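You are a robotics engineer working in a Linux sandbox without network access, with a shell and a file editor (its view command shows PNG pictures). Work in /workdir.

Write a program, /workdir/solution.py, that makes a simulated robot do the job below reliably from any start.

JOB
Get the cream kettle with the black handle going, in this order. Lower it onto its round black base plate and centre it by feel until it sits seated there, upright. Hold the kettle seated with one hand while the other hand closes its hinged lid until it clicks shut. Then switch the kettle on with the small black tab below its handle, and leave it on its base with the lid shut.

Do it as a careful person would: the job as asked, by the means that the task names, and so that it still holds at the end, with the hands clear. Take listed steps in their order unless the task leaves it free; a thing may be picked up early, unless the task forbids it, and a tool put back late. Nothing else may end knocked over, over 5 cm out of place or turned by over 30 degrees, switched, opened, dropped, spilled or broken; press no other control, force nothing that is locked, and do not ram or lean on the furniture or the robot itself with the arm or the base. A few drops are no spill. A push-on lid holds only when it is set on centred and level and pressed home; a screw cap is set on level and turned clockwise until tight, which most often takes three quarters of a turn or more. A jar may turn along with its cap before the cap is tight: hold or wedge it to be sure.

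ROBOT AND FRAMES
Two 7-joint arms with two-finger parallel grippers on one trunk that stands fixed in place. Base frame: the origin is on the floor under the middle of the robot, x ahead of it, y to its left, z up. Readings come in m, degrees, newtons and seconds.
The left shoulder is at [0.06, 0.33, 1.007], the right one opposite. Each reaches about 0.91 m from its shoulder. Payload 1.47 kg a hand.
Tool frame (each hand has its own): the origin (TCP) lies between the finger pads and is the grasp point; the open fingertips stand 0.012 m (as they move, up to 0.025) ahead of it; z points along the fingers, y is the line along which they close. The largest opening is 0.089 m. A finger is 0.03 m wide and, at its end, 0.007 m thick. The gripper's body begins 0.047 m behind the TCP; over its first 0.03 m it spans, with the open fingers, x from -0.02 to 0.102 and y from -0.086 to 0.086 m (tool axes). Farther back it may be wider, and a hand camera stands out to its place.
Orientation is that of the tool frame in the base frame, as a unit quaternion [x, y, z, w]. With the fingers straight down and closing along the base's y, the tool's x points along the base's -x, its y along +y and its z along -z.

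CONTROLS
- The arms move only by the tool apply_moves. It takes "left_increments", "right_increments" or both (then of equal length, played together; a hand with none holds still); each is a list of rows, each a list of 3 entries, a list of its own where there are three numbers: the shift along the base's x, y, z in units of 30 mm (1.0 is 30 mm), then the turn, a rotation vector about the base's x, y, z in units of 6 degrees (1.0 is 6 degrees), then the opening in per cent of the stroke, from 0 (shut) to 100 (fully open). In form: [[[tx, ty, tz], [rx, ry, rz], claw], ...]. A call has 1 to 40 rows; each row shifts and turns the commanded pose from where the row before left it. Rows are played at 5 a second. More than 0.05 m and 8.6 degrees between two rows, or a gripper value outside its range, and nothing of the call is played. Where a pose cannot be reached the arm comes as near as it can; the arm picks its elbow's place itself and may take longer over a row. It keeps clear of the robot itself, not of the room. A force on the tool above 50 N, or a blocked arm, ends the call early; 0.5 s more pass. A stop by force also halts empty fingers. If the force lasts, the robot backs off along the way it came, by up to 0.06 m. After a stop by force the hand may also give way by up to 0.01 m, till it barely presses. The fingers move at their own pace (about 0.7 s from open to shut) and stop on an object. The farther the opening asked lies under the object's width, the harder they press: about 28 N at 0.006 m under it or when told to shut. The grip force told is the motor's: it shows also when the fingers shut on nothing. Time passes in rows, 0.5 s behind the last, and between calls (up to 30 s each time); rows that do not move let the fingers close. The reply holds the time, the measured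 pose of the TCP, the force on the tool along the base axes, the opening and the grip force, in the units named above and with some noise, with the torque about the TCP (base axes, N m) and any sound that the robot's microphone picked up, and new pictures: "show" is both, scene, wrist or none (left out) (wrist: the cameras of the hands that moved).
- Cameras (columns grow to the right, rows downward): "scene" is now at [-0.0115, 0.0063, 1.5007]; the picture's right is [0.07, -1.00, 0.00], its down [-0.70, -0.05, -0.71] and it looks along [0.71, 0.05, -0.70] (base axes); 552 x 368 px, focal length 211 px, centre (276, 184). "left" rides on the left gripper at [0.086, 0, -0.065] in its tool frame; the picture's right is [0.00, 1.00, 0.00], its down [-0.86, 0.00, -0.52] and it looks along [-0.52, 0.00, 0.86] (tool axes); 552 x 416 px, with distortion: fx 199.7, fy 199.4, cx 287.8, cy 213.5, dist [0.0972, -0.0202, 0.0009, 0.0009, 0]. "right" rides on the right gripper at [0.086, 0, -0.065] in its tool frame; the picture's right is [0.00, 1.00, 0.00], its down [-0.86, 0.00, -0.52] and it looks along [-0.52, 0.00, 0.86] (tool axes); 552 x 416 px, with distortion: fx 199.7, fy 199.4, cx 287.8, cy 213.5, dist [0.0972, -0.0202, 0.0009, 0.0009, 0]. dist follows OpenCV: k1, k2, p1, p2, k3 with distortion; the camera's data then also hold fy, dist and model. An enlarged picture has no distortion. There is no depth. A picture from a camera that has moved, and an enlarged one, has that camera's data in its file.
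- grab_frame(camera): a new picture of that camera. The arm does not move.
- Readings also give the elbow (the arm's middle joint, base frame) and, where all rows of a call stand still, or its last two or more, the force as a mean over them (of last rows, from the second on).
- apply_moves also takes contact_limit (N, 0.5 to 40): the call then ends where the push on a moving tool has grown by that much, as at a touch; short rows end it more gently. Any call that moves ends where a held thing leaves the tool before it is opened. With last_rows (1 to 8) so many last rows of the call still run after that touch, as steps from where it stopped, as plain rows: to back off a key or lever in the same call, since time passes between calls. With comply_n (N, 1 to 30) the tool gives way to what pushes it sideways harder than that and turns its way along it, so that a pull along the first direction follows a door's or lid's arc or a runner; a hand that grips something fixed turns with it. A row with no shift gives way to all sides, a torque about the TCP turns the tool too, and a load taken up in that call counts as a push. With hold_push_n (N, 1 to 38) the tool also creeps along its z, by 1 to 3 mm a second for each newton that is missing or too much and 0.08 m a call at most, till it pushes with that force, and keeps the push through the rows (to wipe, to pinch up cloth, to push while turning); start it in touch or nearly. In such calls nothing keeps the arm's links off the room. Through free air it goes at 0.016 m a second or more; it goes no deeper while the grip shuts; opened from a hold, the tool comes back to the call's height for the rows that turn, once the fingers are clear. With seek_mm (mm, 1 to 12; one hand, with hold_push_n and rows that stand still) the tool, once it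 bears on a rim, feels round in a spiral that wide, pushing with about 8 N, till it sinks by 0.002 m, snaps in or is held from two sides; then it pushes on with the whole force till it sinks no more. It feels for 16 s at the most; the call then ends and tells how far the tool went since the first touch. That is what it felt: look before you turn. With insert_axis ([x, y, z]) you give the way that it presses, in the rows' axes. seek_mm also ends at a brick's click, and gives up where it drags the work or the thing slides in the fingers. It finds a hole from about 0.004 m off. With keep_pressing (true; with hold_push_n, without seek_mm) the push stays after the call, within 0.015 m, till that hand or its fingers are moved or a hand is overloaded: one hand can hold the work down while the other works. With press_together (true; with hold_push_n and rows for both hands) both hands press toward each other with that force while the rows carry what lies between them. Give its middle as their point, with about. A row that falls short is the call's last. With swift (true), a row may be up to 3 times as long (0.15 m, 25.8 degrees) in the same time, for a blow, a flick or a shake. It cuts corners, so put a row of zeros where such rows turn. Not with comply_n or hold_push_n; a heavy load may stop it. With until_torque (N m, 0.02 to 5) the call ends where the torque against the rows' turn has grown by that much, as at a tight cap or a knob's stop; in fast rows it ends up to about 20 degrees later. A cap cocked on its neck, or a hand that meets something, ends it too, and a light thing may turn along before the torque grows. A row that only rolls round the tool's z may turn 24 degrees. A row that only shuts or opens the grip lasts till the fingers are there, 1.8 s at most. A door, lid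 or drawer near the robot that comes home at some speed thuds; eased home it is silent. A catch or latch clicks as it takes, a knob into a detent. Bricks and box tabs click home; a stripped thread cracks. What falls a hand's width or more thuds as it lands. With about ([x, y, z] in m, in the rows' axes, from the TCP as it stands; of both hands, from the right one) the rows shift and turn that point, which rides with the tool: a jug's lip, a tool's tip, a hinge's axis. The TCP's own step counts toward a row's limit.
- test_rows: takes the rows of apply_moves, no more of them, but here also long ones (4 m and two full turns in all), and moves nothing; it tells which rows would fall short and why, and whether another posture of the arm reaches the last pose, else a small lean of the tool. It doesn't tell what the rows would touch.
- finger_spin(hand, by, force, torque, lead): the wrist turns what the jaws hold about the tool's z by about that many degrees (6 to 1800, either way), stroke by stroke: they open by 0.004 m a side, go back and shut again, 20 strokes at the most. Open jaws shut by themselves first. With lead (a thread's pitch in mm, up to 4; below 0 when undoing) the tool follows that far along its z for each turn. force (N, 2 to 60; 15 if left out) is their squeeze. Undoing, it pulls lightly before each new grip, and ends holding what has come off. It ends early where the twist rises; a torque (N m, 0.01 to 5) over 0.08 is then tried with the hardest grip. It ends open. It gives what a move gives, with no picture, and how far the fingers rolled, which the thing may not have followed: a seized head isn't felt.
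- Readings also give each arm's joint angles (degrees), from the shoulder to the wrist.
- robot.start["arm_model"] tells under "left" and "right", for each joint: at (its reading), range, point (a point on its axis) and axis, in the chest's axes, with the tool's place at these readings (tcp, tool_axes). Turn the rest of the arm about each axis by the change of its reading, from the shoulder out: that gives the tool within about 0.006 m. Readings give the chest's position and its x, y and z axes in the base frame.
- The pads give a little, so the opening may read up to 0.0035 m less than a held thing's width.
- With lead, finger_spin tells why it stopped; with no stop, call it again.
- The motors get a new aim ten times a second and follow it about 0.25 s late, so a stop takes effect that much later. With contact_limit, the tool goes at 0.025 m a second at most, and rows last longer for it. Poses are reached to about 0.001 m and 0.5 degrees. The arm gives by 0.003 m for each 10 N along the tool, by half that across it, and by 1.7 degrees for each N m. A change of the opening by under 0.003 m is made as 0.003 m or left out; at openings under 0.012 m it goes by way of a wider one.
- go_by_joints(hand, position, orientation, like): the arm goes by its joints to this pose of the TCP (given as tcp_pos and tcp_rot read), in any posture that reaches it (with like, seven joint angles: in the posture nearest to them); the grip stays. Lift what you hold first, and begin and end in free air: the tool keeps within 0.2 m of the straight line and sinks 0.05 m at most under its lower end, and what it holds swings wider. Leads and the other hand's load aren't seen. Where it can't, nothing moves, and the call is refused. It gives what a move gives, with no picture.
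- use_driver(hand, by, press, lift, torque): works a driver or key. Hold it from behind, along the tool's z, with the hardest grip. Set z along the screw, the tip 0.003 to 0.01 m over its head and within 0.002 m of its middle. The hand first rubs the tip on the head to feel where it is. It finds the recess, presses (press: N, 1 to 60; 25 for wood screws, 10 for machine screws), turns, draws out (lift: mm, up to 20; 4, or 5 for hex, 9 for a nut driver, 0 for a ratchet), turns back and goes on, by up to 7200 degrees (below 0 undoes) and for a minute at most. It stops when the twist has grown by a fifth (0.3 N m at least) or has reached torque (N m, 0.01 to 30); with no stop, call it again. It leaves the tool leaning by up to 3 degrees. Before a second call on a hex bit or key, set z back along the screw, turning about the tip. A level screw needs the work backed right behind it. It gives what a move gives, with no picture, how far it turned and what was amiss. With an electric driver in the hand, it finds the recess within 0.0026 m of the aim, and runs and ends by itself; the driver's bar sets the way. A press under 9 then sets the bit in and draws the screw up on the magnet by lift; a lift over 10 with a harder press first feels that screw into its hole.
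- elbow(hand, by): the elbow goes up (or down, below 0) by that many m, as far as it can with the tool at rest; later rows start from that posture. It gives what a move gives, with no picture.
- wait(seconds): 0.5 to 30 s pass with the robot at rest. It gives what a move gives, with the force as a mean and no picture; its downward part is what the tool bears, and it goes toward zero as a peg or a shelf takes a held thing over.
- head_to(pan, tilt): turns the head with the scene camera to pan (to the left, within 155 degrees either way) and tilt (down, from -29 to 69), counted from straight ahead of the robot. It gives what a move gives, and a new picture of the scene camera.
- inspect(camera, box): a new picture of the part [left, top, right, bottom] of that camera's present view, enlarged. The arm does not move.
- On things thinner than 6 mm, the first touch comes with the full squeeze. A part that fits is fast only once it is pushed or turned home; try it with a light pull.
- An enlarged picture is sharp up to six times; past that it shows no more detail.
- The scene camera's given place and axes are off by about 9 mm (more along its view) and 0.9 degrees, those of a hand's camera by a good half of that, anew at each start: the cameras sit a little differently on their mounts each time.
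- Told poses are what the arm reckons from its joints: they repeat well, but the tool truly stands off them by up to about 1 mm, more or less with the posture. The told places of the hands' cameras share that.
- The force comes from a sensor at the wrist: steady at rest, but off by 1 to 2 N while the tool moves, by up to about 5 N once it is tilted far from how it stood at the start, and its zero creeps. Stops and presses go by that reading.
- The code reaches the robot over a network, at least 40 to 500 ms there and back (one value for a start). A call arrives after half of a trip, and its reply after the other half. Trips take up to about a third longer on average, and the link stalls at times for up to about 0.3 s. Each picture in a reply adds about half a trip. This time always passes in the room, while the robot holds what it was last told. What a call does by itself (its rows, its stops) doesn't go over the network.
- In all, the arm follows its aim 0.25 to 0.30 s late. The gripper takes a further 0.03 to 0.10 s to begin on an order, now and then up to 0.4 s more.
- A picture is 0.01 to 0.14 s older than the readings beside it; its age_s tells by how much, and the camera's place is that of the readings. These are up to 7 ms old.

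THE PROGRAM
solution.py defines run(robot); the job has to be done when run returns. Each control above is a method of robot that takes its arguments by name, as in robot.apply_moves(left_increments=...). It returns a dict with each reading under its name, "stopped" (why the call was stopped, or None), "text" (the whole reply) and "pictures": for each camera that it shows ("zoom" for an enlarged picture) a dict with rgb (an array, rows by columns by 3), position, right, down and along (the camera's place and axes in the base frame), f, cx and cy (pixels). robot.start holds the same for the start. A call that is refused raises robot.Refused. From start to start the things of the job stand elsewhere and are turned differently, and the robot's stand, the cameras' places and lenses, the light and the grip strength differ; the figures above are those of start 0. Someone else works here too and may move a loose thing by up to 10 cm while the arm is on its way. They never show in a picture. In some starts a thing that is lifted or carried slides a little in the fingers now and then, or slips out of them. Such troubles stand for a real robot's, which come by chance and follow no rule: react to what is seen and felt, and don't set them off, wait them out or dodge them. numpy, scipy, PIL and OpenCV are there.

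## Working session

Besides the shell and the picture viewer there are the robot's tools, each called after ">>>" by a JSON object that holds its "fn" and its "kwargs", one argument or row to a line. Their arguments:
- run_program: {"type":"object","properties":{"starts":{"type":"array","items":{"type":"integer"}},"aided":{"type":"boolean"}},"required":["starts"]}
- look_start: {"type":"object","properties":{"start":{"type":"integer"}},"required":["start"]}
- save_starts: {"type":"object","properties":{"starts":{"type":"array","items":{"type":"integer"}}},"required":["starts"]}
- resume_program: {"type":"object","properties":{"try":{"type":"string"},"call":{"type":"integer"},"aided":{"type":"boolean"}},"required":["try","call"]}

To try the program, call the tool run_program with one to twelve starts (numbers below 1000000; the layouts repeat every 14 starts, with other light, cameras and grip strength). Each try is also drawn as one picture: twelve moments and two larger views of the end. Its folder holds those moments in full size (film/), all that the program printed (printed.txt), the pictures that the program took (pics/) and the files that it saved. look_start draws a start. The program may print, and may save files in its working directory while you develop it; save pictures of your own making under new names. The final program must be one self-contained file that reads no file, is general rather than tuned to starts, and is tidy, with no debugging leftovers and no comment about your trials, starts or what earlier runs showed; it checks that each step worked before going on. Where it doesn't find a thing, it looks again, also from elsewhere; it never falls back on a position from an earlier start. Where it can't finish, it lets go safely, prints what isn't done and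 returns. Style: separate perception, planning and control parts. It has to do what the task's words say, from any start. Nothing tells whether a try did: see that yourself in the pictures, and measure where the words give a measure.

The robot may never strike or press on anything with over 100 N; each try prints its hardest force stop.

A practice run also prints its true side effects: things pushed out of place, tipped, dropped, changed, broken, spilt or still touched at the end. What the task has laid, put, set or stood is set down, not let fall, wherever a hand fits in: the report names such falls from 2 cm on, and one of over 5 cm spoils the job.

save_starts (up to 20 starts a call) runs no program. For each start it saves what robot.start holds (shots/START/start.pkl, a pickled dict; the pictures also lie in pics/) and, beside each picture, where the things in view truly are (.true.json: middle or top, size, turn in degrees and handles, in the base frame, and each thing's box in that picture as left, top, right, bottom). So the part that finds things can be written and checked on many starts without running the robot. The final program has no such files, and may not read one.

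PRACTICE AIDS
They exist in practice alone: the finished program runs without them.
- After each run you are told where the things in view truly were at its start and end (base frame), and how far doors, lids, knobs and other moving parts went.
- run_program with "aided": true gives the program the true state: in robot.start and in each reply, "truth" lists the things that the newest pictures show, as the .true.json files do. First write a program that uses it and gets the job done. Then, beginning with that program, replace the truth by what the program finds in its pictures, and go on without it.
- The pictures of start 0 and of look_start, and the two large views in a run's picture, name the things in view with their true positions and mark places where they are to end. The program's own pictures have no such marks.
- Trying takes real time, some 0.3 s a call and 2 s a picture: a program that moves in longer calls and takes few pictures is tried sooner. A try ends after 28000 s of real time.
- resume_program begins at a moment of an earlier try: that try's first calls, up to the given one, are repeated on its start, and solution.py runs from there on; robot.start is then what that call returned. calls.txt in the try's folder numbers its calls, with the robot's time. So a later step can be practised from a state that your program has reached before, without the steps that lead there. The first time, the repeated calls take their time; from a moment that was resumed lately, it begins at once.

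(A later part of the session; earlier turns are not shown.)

View /workdir/runs/017_start17/film.png

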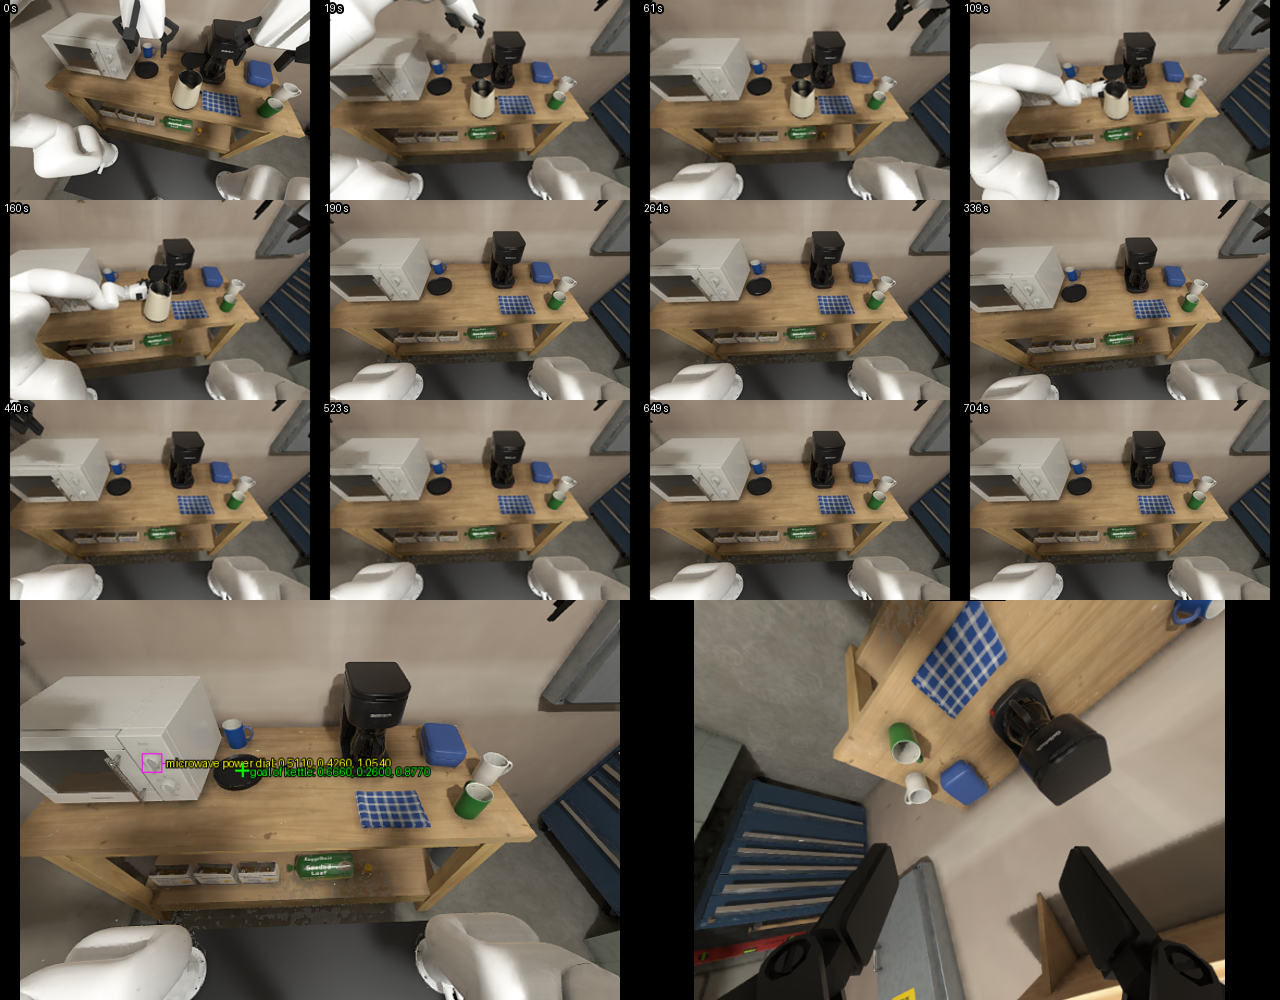

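```bash
cd /workdir/dev && cat p0_head.py p3_arm.py p4_plan.py
```

```text
"""Seat a kettle on its base, shut its lid and switch it on, with a two-armed robot.

The kettle is too heavy to be held level by a pinch on its handle, so it is carried with both
fingers spread inside the handle's loop. Units are metres, degrees and newtons, in the base frame.
"""
import math
from contextlib import suppress
from copy import copy
from dataclasses import dataclass, field, replace
from itertools import cycle, product

import cv2
import numpy as np
from scipy import ndimage
from scipy.optimize import least_squares
from scipy.sparse.csgraph import dijkstra
from scipy.spatial.distance import cdist
from scipy.spatial.transform import Rotation

HANDS = ("left", "right")
OTHER = {"left": "right", "right": "left"}
OUTWARD = {"left": 1.0, "right": -1.0}
UP = np.array([0.0, 0.0, 1.0])


class Trouble(Exception):
    """A step did not work out."""


def heading(angle):
    """The level unit vector at that angle from the base's x."""
    return np.array([math.cos(math.radians(angle)), math.sin(math.radians(angle)), 0.0])


def bearing(vector):
    return math.degrees(math.atan2(vector[1], vector[0]))


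def wrap(angle):
    return (angle + 180.0) % 360.0 - 180.0


def turn(vector):
    """The rotation matrix of a rotation vector in degrees."""
    return Rotation.from_rotvec(vector, degrees=True).as_matrix()


def turn_between(start, end):
    return Rotation.from_matrix(end @ start.T).as_rotvec(degrees=True)


def tool_frame(yaw, pitch, roll=0.0):
    """Fingers toward yaw and pitch degrees below level; the camera is on top at no roll."""
    ahead, tilt = heading(yaw), math.radians(pitch)
    z = ahead * math.cos(tilt) - UP * math.sin(tilt)
    x = ahead * math.sin(tilt) + UP * math.cos(tilt)
    return np.column_stack([x, np.cross(z, x), z]) @ turn(UP * roll)


# ======================================================================================
# Planning: the arms
# ======================================================================================

# Spheres (link, forward, outward, up, radius) round the upright arm, from its shoulder.
ARM_SPHERES = np.array([
    (0, 0.0, 0.0, -0.13, 0.06), (1, 0.0, 0.0, -0.02, 0.095),
    (2, 0.0, 0.0, 0.09, 0.08), (2, 0.0, 0.0, 0.17, 0.055),
    (3, 0.02, 0.0, 0.24, 0.07), (3, 0.052, 0.0, 0.293, 0.085),
    (4, 0.0, 0.0, 0.35, 0.075), (4, -0.025, 0.0, 0.42, 0.06), (4, -0.025, 0.0, 0.47, 0.05),
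    (5, -0.025, 0.0, 0.52, 0.048), (5, -0.025, 0.035, 0.57, 0.048), (5, -0.025, 0.05, 0.635, 0.046),
    (6, -0.025, -0.005, 0.635, 0.055), (6, -0.065, 0.0, 0.635, 0.055), (6, -0.101, 0.0, 0.63, 0.055),
    (6, -0.101, 0.0, 0.68, 0.046)])
# Spheres (x, y, z, radius) round the gripper's body and camera, in the tool frame.
GRIPPER_SPHERES = np.array([
    (0.0, 0.0, -0.175, 0.052), (0.0, 0.018, -0.13, 0.041), (0.0, -0.018, -0.13, 0.041),
    (0.004, 0.024, -0.097, 0.035), (0.004, -0.024, -0.097, 0.035), (0.003, 0.0, -0.07, 0.026),
    (0.003, 0.032, -0.07, 0.026), (0.003, -0.032, -0.07, 0.026), (-0.038, 0.0, -0.102, 0.025),
    (0.06, 0.0, -0.108, 0.018), (0.092, 0.0, -0.08, 0.027)])
HAND_CAMERA = np.array([0.086, 0.0, -0.065])
FULL_OPENING = 0.089
FINGER_SPHERES = 6


def hand_spheres(opening):
    """The spheres round a hand at that opening; the last FINGER_SPHERES are the fingers."""
    half, back = opening / 2, 0.013 * (opening / FULL_OPENING) ** 2
    knuckles = [(0.0, side * (0.04 + 0.7 * half), -0.046 - 0.45 * half, 0.015) for side in (1, -1)]
    fingers = [(0.0, side * (half + aside), ahead - back, radius) for side in (1, -1)
               for aside, ahead, radius in ((0.016, -0.032, 0.017), (0.003, -0.012, 0.014),
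                                            (0.0, 0.011, 0.014))]
    return np.vstack([GRIPPER_SPHERES, knuckles, fingers])


class Arm:
    """The kinematics of one arm, for many postures at a time."""

    def __init__(self, start, hand):
        model = start["arm_model"][hand]
        chest, origin = np.array(start["chest axes"]).T, np.array(start["chest position"])
        self.hand = hand
        self.low, self.high = np.array(model["range"]).T
        self.points = np.array(model["point"]) @ chest.T + origin
        self.axes = np.array(model["axis"]) @ chest.T
        self.axes /= np.linalg.norm(self.axes, axis=1, keepdims=True)
        self.tcp = chest @ np.array(model["tcp"]) + origin
        self.tool = Rotation.from_matrix(chest @ np.array(model["tool_axes"]).T).as_matrix()
        tcp, tool, points, axes, _ = self.forward(-np.array(model["at"]))
        self.tcp, self.tool, self.points, self.axes = tcp[0], tool[0], points[0], axes[0]
        self.shoulder = self.points[1]
        self.centres = self.shoulder + ARM_SPHERES[:, 1:4] * [1.0, OUTWARD[hand], 1.0]

    def forward(self, postures):
        """The tool's place and axes, each joint's point and axis, and each link's motion."""
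        angles = np.radians(np.atleast_2d(postures))[:, :, None, None]
        frame, shift = np.tile(np.eye(3), (len(angles), 1, 1)), np.zeros((len(angles), 3))
        points, axes, links = [], [], [(frame, shift)]
        for joint, (point, axis) in enumerate(zip(self.points, self.axes)):
            points.append(frame @ point + shift)
            axes.append(frame @ axis)
            cross = np.cross(np.eye(3), axis)
            angle = angles[:, joint]
            frame = frame @ (np.eye(3) + np.sin(angle) * cross + (1 - np.cos(angle)) * (cross @ cross))
            shift = points[-1] - frame @ point
            links.append((frame, shift))
        return frame @ self.tcp + shift, frame @ self.tool, np.stack(points, 1), np.stack(axes, 1), links

    def pose(self, posture):
        place, frame = self.forward(posture)[:2]
        return place[0], frame[0]

    def solve(self, postures, place, frame, steps):
        """Moves the postures to the pose by the least joint motion, as the robot itself does.

        Returns them and how far each still is from the pose."""
        postures = np.array(np.atleast_2d(postures), float)
        for step in range(steps + 1):
            tcp, tool, points, axes, _ = self.forward(postures)
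            twist = Rotation.from_matrix(frame @ tool.transpose(0, 2, 1)).as_rotvec()
            error = np.concatenate([place - tcp, 0.3 * twist], 1)
            miss = np.linalg.norm(error, axis=1)
            if step == steps or miss.max() < 2e-4:
                return postures, miss
            columns = np.concatenate([np.cross(axes, tcp[:, None] - points), 0.3 * axes], 2)
            gram = columns.transpose(0, 2, 1) @ columns + 2e-4 * np.eye(6)
            change = (columns @ np.linalg.solve(gram, error[..., None]))[..., 0]
            change *= 0.4 / np.maximum(0.4, np.abs(change).max(1, keepdims=True))
            postures = np.clip(postures + np.degrees(change), self.low, self.high)

    def follow(self, postures, places, frames):
        """The postures (path, step, joint) along paths of tool poses, and the worst miss on each."""
        track, worst = [], 0.0
        for step in range(places.shape[1]):
            postures, miss = self.solve(postures, places[:, step], frames[:, step], 3)
            track.append(postures)
            worst = np.maximum(worst, miss)
        return np.stack(track, 1), worst

    def guesses(self, wrists, random):
        """For each place of the wrist, an elbow-up posture to start solving from."""
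        facing = -OUTWARD[self.hand] * np.degrees(np.arctan2(*(wrists - self.shoulder).T[1::-1]))
        postures = random.uniform(-1, 1, (len(wrists), 7)) * [50, 40, 70, 50, 170, 50, 170]
        postures[:, 0] += facing
        return postures + [0, 10, 0, 80, 0, 50, 0]

    def leeway(self, postures):
        """How far each posture is from a joint's end stop or a stretched elbow."""
        stops = np.minimum(postures - self.low, self.high - postures).min(1)
        return np.min([stops, postures[:, 3] - 23.0, 135.0 - np.abs(postures[:, [0, 2]]).max(1)], axis=0)

    def spheres(self, postures, opening):
        """Centres (posture, sphere, 3) and radii of the spheres round the arm and its hand."""
        tcp, tool, _, _, links = self.forward(postures)
        hand = hand_spheres(opening)
        arm = [links[int(link)][0] @ centre + links[int(link)][1]
               for link, centre in zip(ARM_SPHERES[:, 0], self.centres)]
        held = tcp[:, None] + hand[:, :3] @ tool.transpose(0, 2, 1)
        return np.concatenate([np.stack(arm, 1), held], 1), np.r_[ARM_SPHERES[:, 4], hand[:, 3]]

    def balls(self, posture, opening):
        centres, radii = self.spheres(posture, opening)
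        return Balls(centres[0], radii)


# ======================================================================================
# Planning: what a hand can do at the kettle
# ======================================================================================

HOOK_POINT, HOOK_DEPTH, HOOK_OPENING, HOOK_ROLL = np.array([0.092, 0.0, 0.111]), 0.016, 0.036, 5.0
BAR_POINT, BAR_OPENING = np.array([0.1243, 0.0, 0.11]), 0.05
TAB_POINT = 0.113 * heading(TAB_BEARING) + 0.026 * UP
CARRY_HEIGHT = 0.039
KETTLE_SPHERES = np.array([(0.0, 0.0, 0.04, 0.08), (0.0, 0.0, 0.11, 0.074), (-0.012, 0.0, 0.18, 0.07),
                           (0.05, 0.0, 0.26, 0.06), (*TAB_POINT, 0.018)])


@dataclass(frozen=True)
class Stroke:
    """Places, in a thing's frame, that the tool passes at one orientation; the first is in free air."""
    places: np.ndarray
    frame: np.ndarray
    opening: float

    def on(self, thing):
        return thing.point(self.places), thing.frame @ self.frame

    def poses(self, thing):
        places, frame = self.on(thing)
        return [(place, frame) for place in places]

    def room(self, kettle, steps=slice(None), touched=()):
        """The hand's least distance from a kettle at the origin; the fingers may meet touched parts."""
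        hand = hand_spheres(self.opening)
        centres = self.places[steps, None] + hand[:, :3] @ self.frame.T
        gaps = kettle.distance(centres)
        gaps[:, -FINGER_SPHERES:] = kettle.distance(centres[:, -FINGER_SPHERES:], touched)
        return (gaps - hand[:, 3]).min()


def pressing_corner(frame):
    """From the TCP to the lowest edge of the shut fingertips."""
    return frame @ [-0.014 * np.clip(3.0 * frame[2, 0], -1.0, 1.0), 0.0, 0.024]


def hook_strokes():
    """Level fingers, one above the other, go sideways into the handle's loop."""
    for side in (1.0, -1.0):
        frame = np.column_stack([heading(0.0), np.cross(side * SIDEWAYS, heading(0.0)), side * SIDEWAYS])
        places = HOOK_POINT + np.outer([-0.065, -0.03, HOOK_DEPTH], side * SIDEWAYS)
        yield Stroke(places, frame, FULL_OPENING)


def hold_strokes():
    """The fingers take the handle's upright bar between them."""
    for yaw in range(105, 256, 15):
        for pitch in (0.0, 12.0, 28.0, 45.0):
            frame = tool_frame(yaw, pitch)
            stroke = Stroke(BAR_POINT - np.outer([0.07, 0.04, 0.005], frame[:, 2]), frame, BAR_OPENING)
            if stroke.room(Kettle(np.zeros(3)), touched=("handle", "body")) > 0.006:
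                yield stroke


def lid_strokes():
    """Shut fingers come behind the open lid's knob and follow it down."""
    angles = (LID_OPEN, 70.0, 55.0, 40.0, 25.0, 12.0)
    knob = [lid_point(angle, KNOB_ALONG, KNOB_ABOVE + 0.003) for angle in angles]
    behind = lid_point(LID_OPEN, KNOB_ALONG, KNOB_ABOVE + 0.025)
    for yaw in range(60, 301, 20):
        for pitch, roll in ((20.0, 0.0), (40.0, 0.0), (60.0, 0.0), (85.0, 0.0), (60.0, 180.0), (85.0, 180.0)):
            frame = tool_frame(yaw, pitch, roll)
            tips = np.array([behind + 0.04 * UP - 0.04 * frame[:, 2], behind, *knob])
            stroke = Stroke(tips - pressing_corner(frame), frame, 0.0)
            lids = [Kettle(np.zeros(3), lid=angle) for angle in angles]
            if (stroke.room(lids[0], slice(0, 2)) > 0.003
                    and all(stroke.room(lid, slice(i + 2, i + 3), ("lid",)) > 0.008 for i, lid in enumerate(lids))):
                yield stroke


def switch_strokes():
    """Shut fingers come down on the tab."""
    for aside in range(-100, 101, 20):
        for pitch, roll in ((30.0, 0.0), (50.0, 0.0), (70.0, 0.0), (88.0, 0.0), (70.0, 180.0), (88.0, 180.0)):
            frame = tool_frame(TAB_BEARING + 180.0 + aside, pitch, roll)
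            start = 0.04 * UP - 0.04 * frame[:, 2] + 0.02 * heading(TAB_BEARING)
            tips = TAB_POINT + np.array([start, 0.014 * UP, -0.008 * UP])
            stroke = Stroke(tips - pressing_corner(frame), frame, 0.0)
            if stroke.room(Kettle(np.zeros(3), lid=0.0), touched=("tab",)) > 0.007:
                yield stroke


def watch_strokes():
    """Poses from which a hand's camera looks at what stands at the origin."""
    for yaw, roll in product(range(0, 360, 20), (0.0, 180.0)):
        for pitch, distance in ((15.0, 0.24), (30.0, 0.25), (45.0, 0.29), (30.0, 0.35), (45.0, 0.4), (62.0, 0.42)):
            frame = tool_frame(yaw, pitch, roll)
            yield Stroke((0.06 * UP - distance * frame[:, 2])[None], frame, FULL_OPENING)


# ======================================================================================
# Planning: postures, routes and the order of the job
# ======================================================================================

PARK = np.array([0.0, -35.0, 0.0, 75.0, 0.0, 110.0, -135.0])
MAST = Balls(np.array([(-0.07, 0.0, z) for z in np.arange(0.9, 1.6, 0.08)]), np.full(9, 0.1))
AMPLE = 0.025


@dataclass(frozen=True)
class Option:
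    """One arm's way to make a stroke, and the room that it leaves to spare."""
    hand: str
    stroke: Stroke
    postures: np.ndarray
    margin: float


@dataclass(frozen=True)
class Carry:
    """A way to hook the kettle, carry it through these poses and set it down at the goal."""
    hook: Option
    poses: list
    goal: Kettle
    margin: float


@dataclass(frozen=True)
class Stand:
    """A way for the kettle to stand, the hooks that reach it there and the room to work on it."""
    kettle: Kettle
    hooks: dict
    margin: float = AMPLE


def toll(margin):
    """What little room costs a plan, counted in carries."""
    return 4.0 * (1.0 - min(margin, AMPLE) / AMPLE) ** 3 if margin > 0 else np.inf


def cheapest_chain(costs, ending_costs):
    """The nodes of the cheapest way from node 0 to any ending; empty where there is none."""
    totals, before = dijkstra(np.where(np.isfinite(costs), costs, 0.0), indices=0, return_predecessors=True)
    chain = [np.argmin(totals + ending_costs)]
    if not np.isfinite((totals + ending_costs)[chain[0]]):
        return []
    while chain[0] != 0:
        chain.insert(0, before[chain[0]])
    return chain


def varied(options, count):
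    """The first so many options whose postures differ clearly."""
    kept = []
    for option in options:
        if len(kept) < count and all(np.abs(option.postures[0] - k.postures[0]).max() > 18.0 for k in kept):
            kept.append(option)
    return kept
< truncated lines 337-349 >
...t(switch_strokes()), list(watch_strokes())
        self.known_base, self.known_seats, self.known_stages = None, [], []

    def parked(self, hand):
        return self.arms[hand].balls(PARK, FULL_OPENING)

    def free_space(self, centres, radii):
        """The least room to spare between spheres (..., sphere, 3) and the counter or what is on it."""
        return np.minimum((self.room.distance(centres) - radii).min(-1) - 0.004,
                          2.0 * ((centres[..., 2] - radii).min(-1) - self.room.height - 0.009))

    def margins(self, hand, postures, opening, things=(), touched=None):
        """The room to spare in each posture; the hand itself may be close to the touched thing."""
        arm, links, count = self.arms[hand], ARM_SPHERES[:, 0], len(ARM_SPHERES)
        shape, postures = postures.shape[:-1], postures.reshape(-1, 7)
        centres, radii = arm.spheres(postures, opening)
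        near, far = np.flatnonzero(links <= 2), np.r_[np.flatnonzero(links >= 6), count:len(radii)]
        own = np.linalg.norm(centres[:, near, None] - centres[:, None, far], axis=3)
        spare = [(own - radii[near, None] - radii[far]).min((1, 2)), 0.002 * (arm.leeway(postures) - 3.0),
                 self.free_space(centres[:, 2:], radii[2:])]
        for thing in (MAST, *things):
            gap = 0.015 if isinstance(thing, Balls) else 0.0
            spare.append((thing.distance(centres[:, 2:]) - radii[2:]).min(1) - gap)
        if touched is not None:
            spare.append((touched.distance(centres[:, 2:count]) - radii[2:count]).min(1) - 0.005)
        return np.min(spare, axis=0).reshape(shape)

    def options(self, hand, strokes, thing, things=(), seeds=14, touching=True):
        """The ways in which an arm can make any of the strokes at a thing, the best first."""
        arm, opening, usable = self.arms[hand], strokes[0].opening, []
        spheres = hand_spheres(opening)
        for stroke in strokes:
            places, frame = stroke.on(thing)
            if (np.linalg.norm(places - 0.247 * frame[:, 2] - arm.shoulder, axis=1).max() < 0.71
                    and self.free_space(places[:, None] + spheres[:, :3] @ frame.T, spheres[:, 3]).min() > 0):
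                usable += [stroke] * seeds
        if not usable:
            return []
        places, frames = map(np.array, zip(*(stroke.on(thing) for stroke in usable)))
        postures = arm.guesses(places[:, 0] - 0.247 * frames[:, :, 2], self.random)
        postures, miss = arm.solve(postures, places[:, 0], frames, 22)
        solved = np.flatnonzero((miss < 1e-3) & (arm.leeway(postures) > 3.0))
        if not len(solved):
            return []
        frames = np.repeat(frames[solved, None], places.shape[1], 1)
        tracks, miss = arm.follow(postures[solved], places[solved], frames)
        margins = self.margins(hand, tracks, opening, things, thing if touching else None).min(1)
        order = np.argsort(2e-5 * np.abs(tracks[:, 0] - PARK).sum(1) - np.minimum(margins, AMPLE))
        return [Option(hand, usable[solved[i]], tracks[i], min(margins[i], AMPLE))
                for i in order if miss[i] < 1e-3 and margins[i] > 0]

    def best_option(self, strokes, thing, things, **how):
        found = [option for hand in HANDS for option in self.options(hand, strokes, thing, things, **how)[:1]]
        return max(found, key=lambda option: option.margin, default=None)

    def hold_and_shut(self, kettle, base, seeds=10):
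        """The best pair of a hold on the handle and a stroke on the lid: margin, hold, lid."""
        best = (0.0, None, None)
        for holder in HANDS:
            holds = self.options(holder, self.holds, kettle, [base], seeds)
            lids = self.options(OTHER[holder], self.lids, kettle, [], seeds)[:120] if holds else []
            if not lids:
                continue
            centres, radii = self.arms[OTHER[holder]].spheres(np.vstack([o.postures[::2] for o in lids]), 0.0)
            for hold in varied(holds, 30):
                gaps = self.arms[holder].balls(hold.postures[-1], BAR_OPENING).distance(centres) - radii
                margins = np.minimum(gaps.reshape(len(lids), -1).min(1) - 0.015, [o.margin for o in lids])
                margin = min(hold.margin, margins.max())
                if margin > best[0] + 0.001:
                    best = (margin, hold, lids[margins.argmax()])
        return best

    def ending(self, kettle, base):
        """The room to spare for shutting the lid and switching on, with the kettle standing so."""
        switch = self.best_option(self.switches, replace(kettle, lid=0.0), [base], seeds=10)
        return min(switch.margin, self.hold_and_shut(kettle, base)[0]) if switch else 0.0

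    def hook_options(self, kettle, base):
        """For each hand and side of the handle, some of the postures in which it can hook."""
        found = {(hand, side): varied(self.options(hand, [stroke], kettle, [base], 60), 10)
                 for hand in HANDS for side, stroke in enumerate(self.hooks)}
        return {key: options for key, options in found.items() if options}

    def seats(self, kettle, base):
        """The ways in which the kettle may stand on its base so that the job can be finished."""
        for yaw in range(0, 360, 8):
            seated = standing(base.place + UP * BASE_FLOOR, yaw, kettle)
            hooks = self.hook_options(seated, base)
            margin = self.ending(seated, base) if hooks else 0.0
            if margin > 0:
                yield Stand(seated, hooks, margin)

    def stages(self, kettle, base):
        """Ways for the kettle to stand on free parts of the counter, to be taken anew."""
        places = level_grid((0.3, 0.8), (-0.6, 0.6), 0.03, self.room.height).reshape(-1, 3)
        places = places[(self.room.bare_around(places) > 0.09) & (base.distance(places) > 0.1)]
        rating = np.minimum(self.room.distance(places + 0.1 * UP), 0.3) - 0.3 * cdist(places, [kettle.place])[:, 0]
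        chosen = []
        for place in places[np.argsort(-rating)]:
            if len(chosen) < 6 and all(np.linalg.norm(place - other) > 0.08 for other in chosen):
                chosen.append(place)
        for place in chosen:
            for yaw in range(0, 360, 20):
                stage = standing(place, yaw, kettle)
                if hooks := self.hook_options(stage, base):
                    yield Stand(stage, hooks)

    def load_room(self, paths, frames):
        """The kettle's room to spare on each path; the tightness of its two ends is not counted."""
        centres = paths[:, :, None] + KETTLE_SPHERES[:, :3] @ frames.swapaxes(2, 3)
        spare = (self.room.distance(centres) - KETTLE_SPHERES[:, 3]).min(2)
        relief = [AMPLE - spare[:, [end]] - 0.25 * np.linalg.norm(paths - paths[:, [end]], axis=2) for end in (0, -1)]
        return (spare + np.maximum(0.0, np.maximum(*relief))).min(1)

    def carry(self, hooks, start, goal, base, turning, detours=24):
        """The best way to bring the kettle to the goal with one of these hooks, turning it so far."""
        hand, stroke = hooks[0].hand, hooks[0].stroke
        share = np.r_[0.5, self.random.uniform(0.0, 1.0, detours)][:, None]
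        ends = np.array([[*start.place[:2], 0.0], [*goal.place[:2], 1.0]])
        vias = ends[0] + share * (ends[1] - ends[0])
        vias[1:] += self.random.normal(0.0, 1.0, (detours, 3)) * [0.06, 0.06, 0.3]
        paths = np.concatenate([np.linspace(ends[0], vias, 9), np.linspace(vias, ends[1], 9)[1:]]).swapaxes(0, 1)
        yaws = start.yaw + turning * np.clip(paths[..., 2], 0.0, 1.0)
        frames = turn(yaws.reshape(-1, 1) * UP).reshape(*yaws.shape, 3, 3)
        paths[..., 2] = self.room.height + CARRY_HEIGHT
        places = np.concatenate([paths + frames @ stroke.places[-1],
                                 np.tile(goal.point(stroke.places[::-1]), (len(paths), 1, 1))], 1)
        tools = np.concatenate([frames, np.repeat(frames[:, -1:], len(stroke.places), 1)], 1) @ stroke.frame
        which, path = np.divmod(np.arange(len(hooks) * len(paths)), len(paths))
        tracks, miss = self.arms[hand].follow(np.array([o.postures[-1] for o in hooks])[which],
                                              places[path], tools[path])
        margins = np.min([self.margins(hand, tracks, FULL_OPENING, [base, self.parked(OTHER[hand])]).min(1),
                          self.load_room(paths, frames)[path], np.array([o.margin for o in hooks])[which],
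                          np.where(miss < 1e-3, AMPLE, -1.0)], axis=0)
        lengths = np.linalg.norm(np.diff(paths, axis=1), axis=2).sum(1)
        best = np.argmax(margins - 0.01 * lengths[path])
        poses = [standing(place, yaw, start) for place, yaw in zip(paths[path[best]], yaws[path[best]])]
        return Carry(hooks[which[best]], poses, goal, margins[best])

    def carries(self, stands, base, goals, trials):
        """The best series of carries from the first stand to one of the last so many, and its cost.

        Each carry is taken to have room until it is needed; only then is it worked out."""
        costs, ways = np.full((len(stands), len(stands)), np.inf), {}
        for a, b in product(range(len(stands) - goals), range(1, len(stands))):
            short, ways[a, b] = wrap(stands[b].kettle.yaw - stands[a].kettle.yaw), []
            for key in sorted(set(stands[a].hooks) & set(stands[b].hooks)) if a != b else ():
                taking, leaving = stands[a].hooks[key], stands[b].hooks[key]
                change = cdist([o.postures[-1] for o in taking], [o.postures[-1] for o in leaving], "chebyshev").min()
                for turning in (short, short - math.copysign(360.0, short)):
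                    effort = 1.0 + 0.002 * abs(turning) + (change / 200.0) ** 2
                    if abs(turning) < 240.0:
                        ways[a, b].append([effort + toll(min(taking[0].margin, leaving[0].margin)), effort, key, turning, None])
            costs[a, b] = min((way[0] for way in ways[a, b]), default=np.inf)
        endings = np.r_[np.full(len(stands) - goals, np.inf), [toll(stand.margin) for stand in stands[-goals:]]]
        for _ in range(trials):
            chain = cheapest_chain(costs, endings)
            legs = [(a, b, min(ways[a, b], key=lambda way: way[0])) for a, b in zip(chain, chain[1:])]
            if not legs:
                break
            if all(way[-1] for *_, way in legs):
                return [way[-1] for *_, way in legs], sum(way[0] for *_, way in legs) + endings[chain[-1]]
            a, b, way = next(leg for leg in legs if not leg[2][-1])
            _, effort, key, turning, _ = way
            carry = self.carry(stands[a].hooks[key], stands[a].kettle, stands[b].kettle, base, turning)
            way[0], way[-1] = effort + toll(carry.margin), carry
            costs[a, b] = min(way[0] for way in ways[a, b])
        return [], np.inf

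    def next_carry(self, kettle, base):
        """Straight onto the base where there is room for that; else to a place for a new grip."""
        if self.known_base is None or np.linalg.norm(self.known_base.place - base.place) > 0.01:
            self.known_base, self.known_seats, self.known_stages = base, list(self.seats(kettle, base)), []
        start, seats = Stand(kettle, self.hook_options(kettle, base)), self.known_seats
        if not seats:
            raise Trouble("the arms have no room to work at the base")
        plans = [self.carries([start, *seats], base, len(seats), 60)]
        if plans[0][1] > 2.8:
            self.known_stages = self.known_stages or list(self.stages(kettle, base))
            plans.append(self.carries([start, *self.known_stages, *seats], base, len(seats), 400))
        carries = min(plans, key=lambda plan: plan[1])[0]
        if not carries:
            raise Trouble("the arms have no room to bring the kettle to its base")
        return carries[0]

    def lookouts(self, hand, kettle, base, things):
        """Postures in which a hand's camera sees much of the base's edge and the kettle's foot."""
        def sight(option):
            places, frame = option.stroke.on(Thing(base.place))
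            eye, rating = places[0] + frame @ HAND_CAMERA, option.margin
            for thing, other in ((base, kettle), (kettle, base)):
                points = thing.edges(eye)[0]
                points = points[points[:, 2] < thing.place[2] + 0.03]
                hidden = [blocker.hides(points, eye) for blocker in (other, self.room, *things)]
                rating *= np.sum(~np.any(hidden, axis=0))
            return rating / np.linalg.norm(eye - base.place)

        firsts = {}
        for option in self.options(hand, self.watches, Thing(base.place), [kettle, base, *things], 6, False):
            firsts.setdefault(id(option.stroke), option)
        return [option.postures[0] for option in varied(sorted(firsts.values(), key=sight, reverse=True), 3)]

    def route(self, hand, start, goal, opening, things):
        """Postures from start to goal, between which the arm can go straight by its joints."""
        arm, ends = self.arms[hand], np.array([start, goal], float)
        at_ends = self.margins(hand, ends, opening, things)
        places, frames = arm.forward(ends)[:2]
        weights = np.array([1.0, 1.0, 0.7, 0.7, 0.4, 0.4, 0.25])

        def passable(a, b, demand):
            way = np.linspace(a, b, 3 + int(np.linalg.norm((b - a) * weights) / 1.5))
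            from_ends = cdist(way * weights, ends * weights)
            needed = np.minimum(demand, (at_ends - 0.003 + 0.03 * demand * from_ends).min(1))
            return np.all(self.margins(hand, way, opening, things) > needed)

        for demand in (0.02, 0.02, 0.012, 0.012, 0.005, 0.005):
            shifts = (self.random.normal(0.0, 0.05, (60, 2, 3)) + 0.15 * UP - 0.05 * frames[:, :, 2]) * self.random.uniform(0.2, 1.5, (60, 2, 1))
            raised = arm.solve(np.tile(ends, (60, 1)), (places + shifts).reshape(-1, 3), np.tile(frames, (60, 1, 1)), 6)[0]
            mixed = self.random.dirichlet([0.7] * 3, 200) @ np.vstack([ends, PARK])
            nodes = np.vstack([PARK, raised, mixed + self.random.normal(0.0, 22.0, mixed.shape)])
            nodes = np.vstack([ends, nodes[self.margins(hand, nodes, opening, things) > demand + 0.004]])
            lengths, passed = cdist(nodes * weights, nodes * weights), set()
            lengths = lengths + lengths ** 2 / 500.0 + 5.0
            for _ in range(500):
                chain = cheapest_chain(lengths, np.where(np.arange(len(nodes)) == 1, 0.0, np.inf))
                if not chain:
                    break
                for a, b in zip(chain, chain[1:]):
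                    if (a, b) not in passed and not passable(nodes[a], nodes[b], demand):
                        lengths[a, b] = lengths[b, a] = np.inf
                        break
                    passed.add((a, b))
                else:
                    return nodes[chain]
        raise Trouble(f"the {hand} arm has no free way")
```

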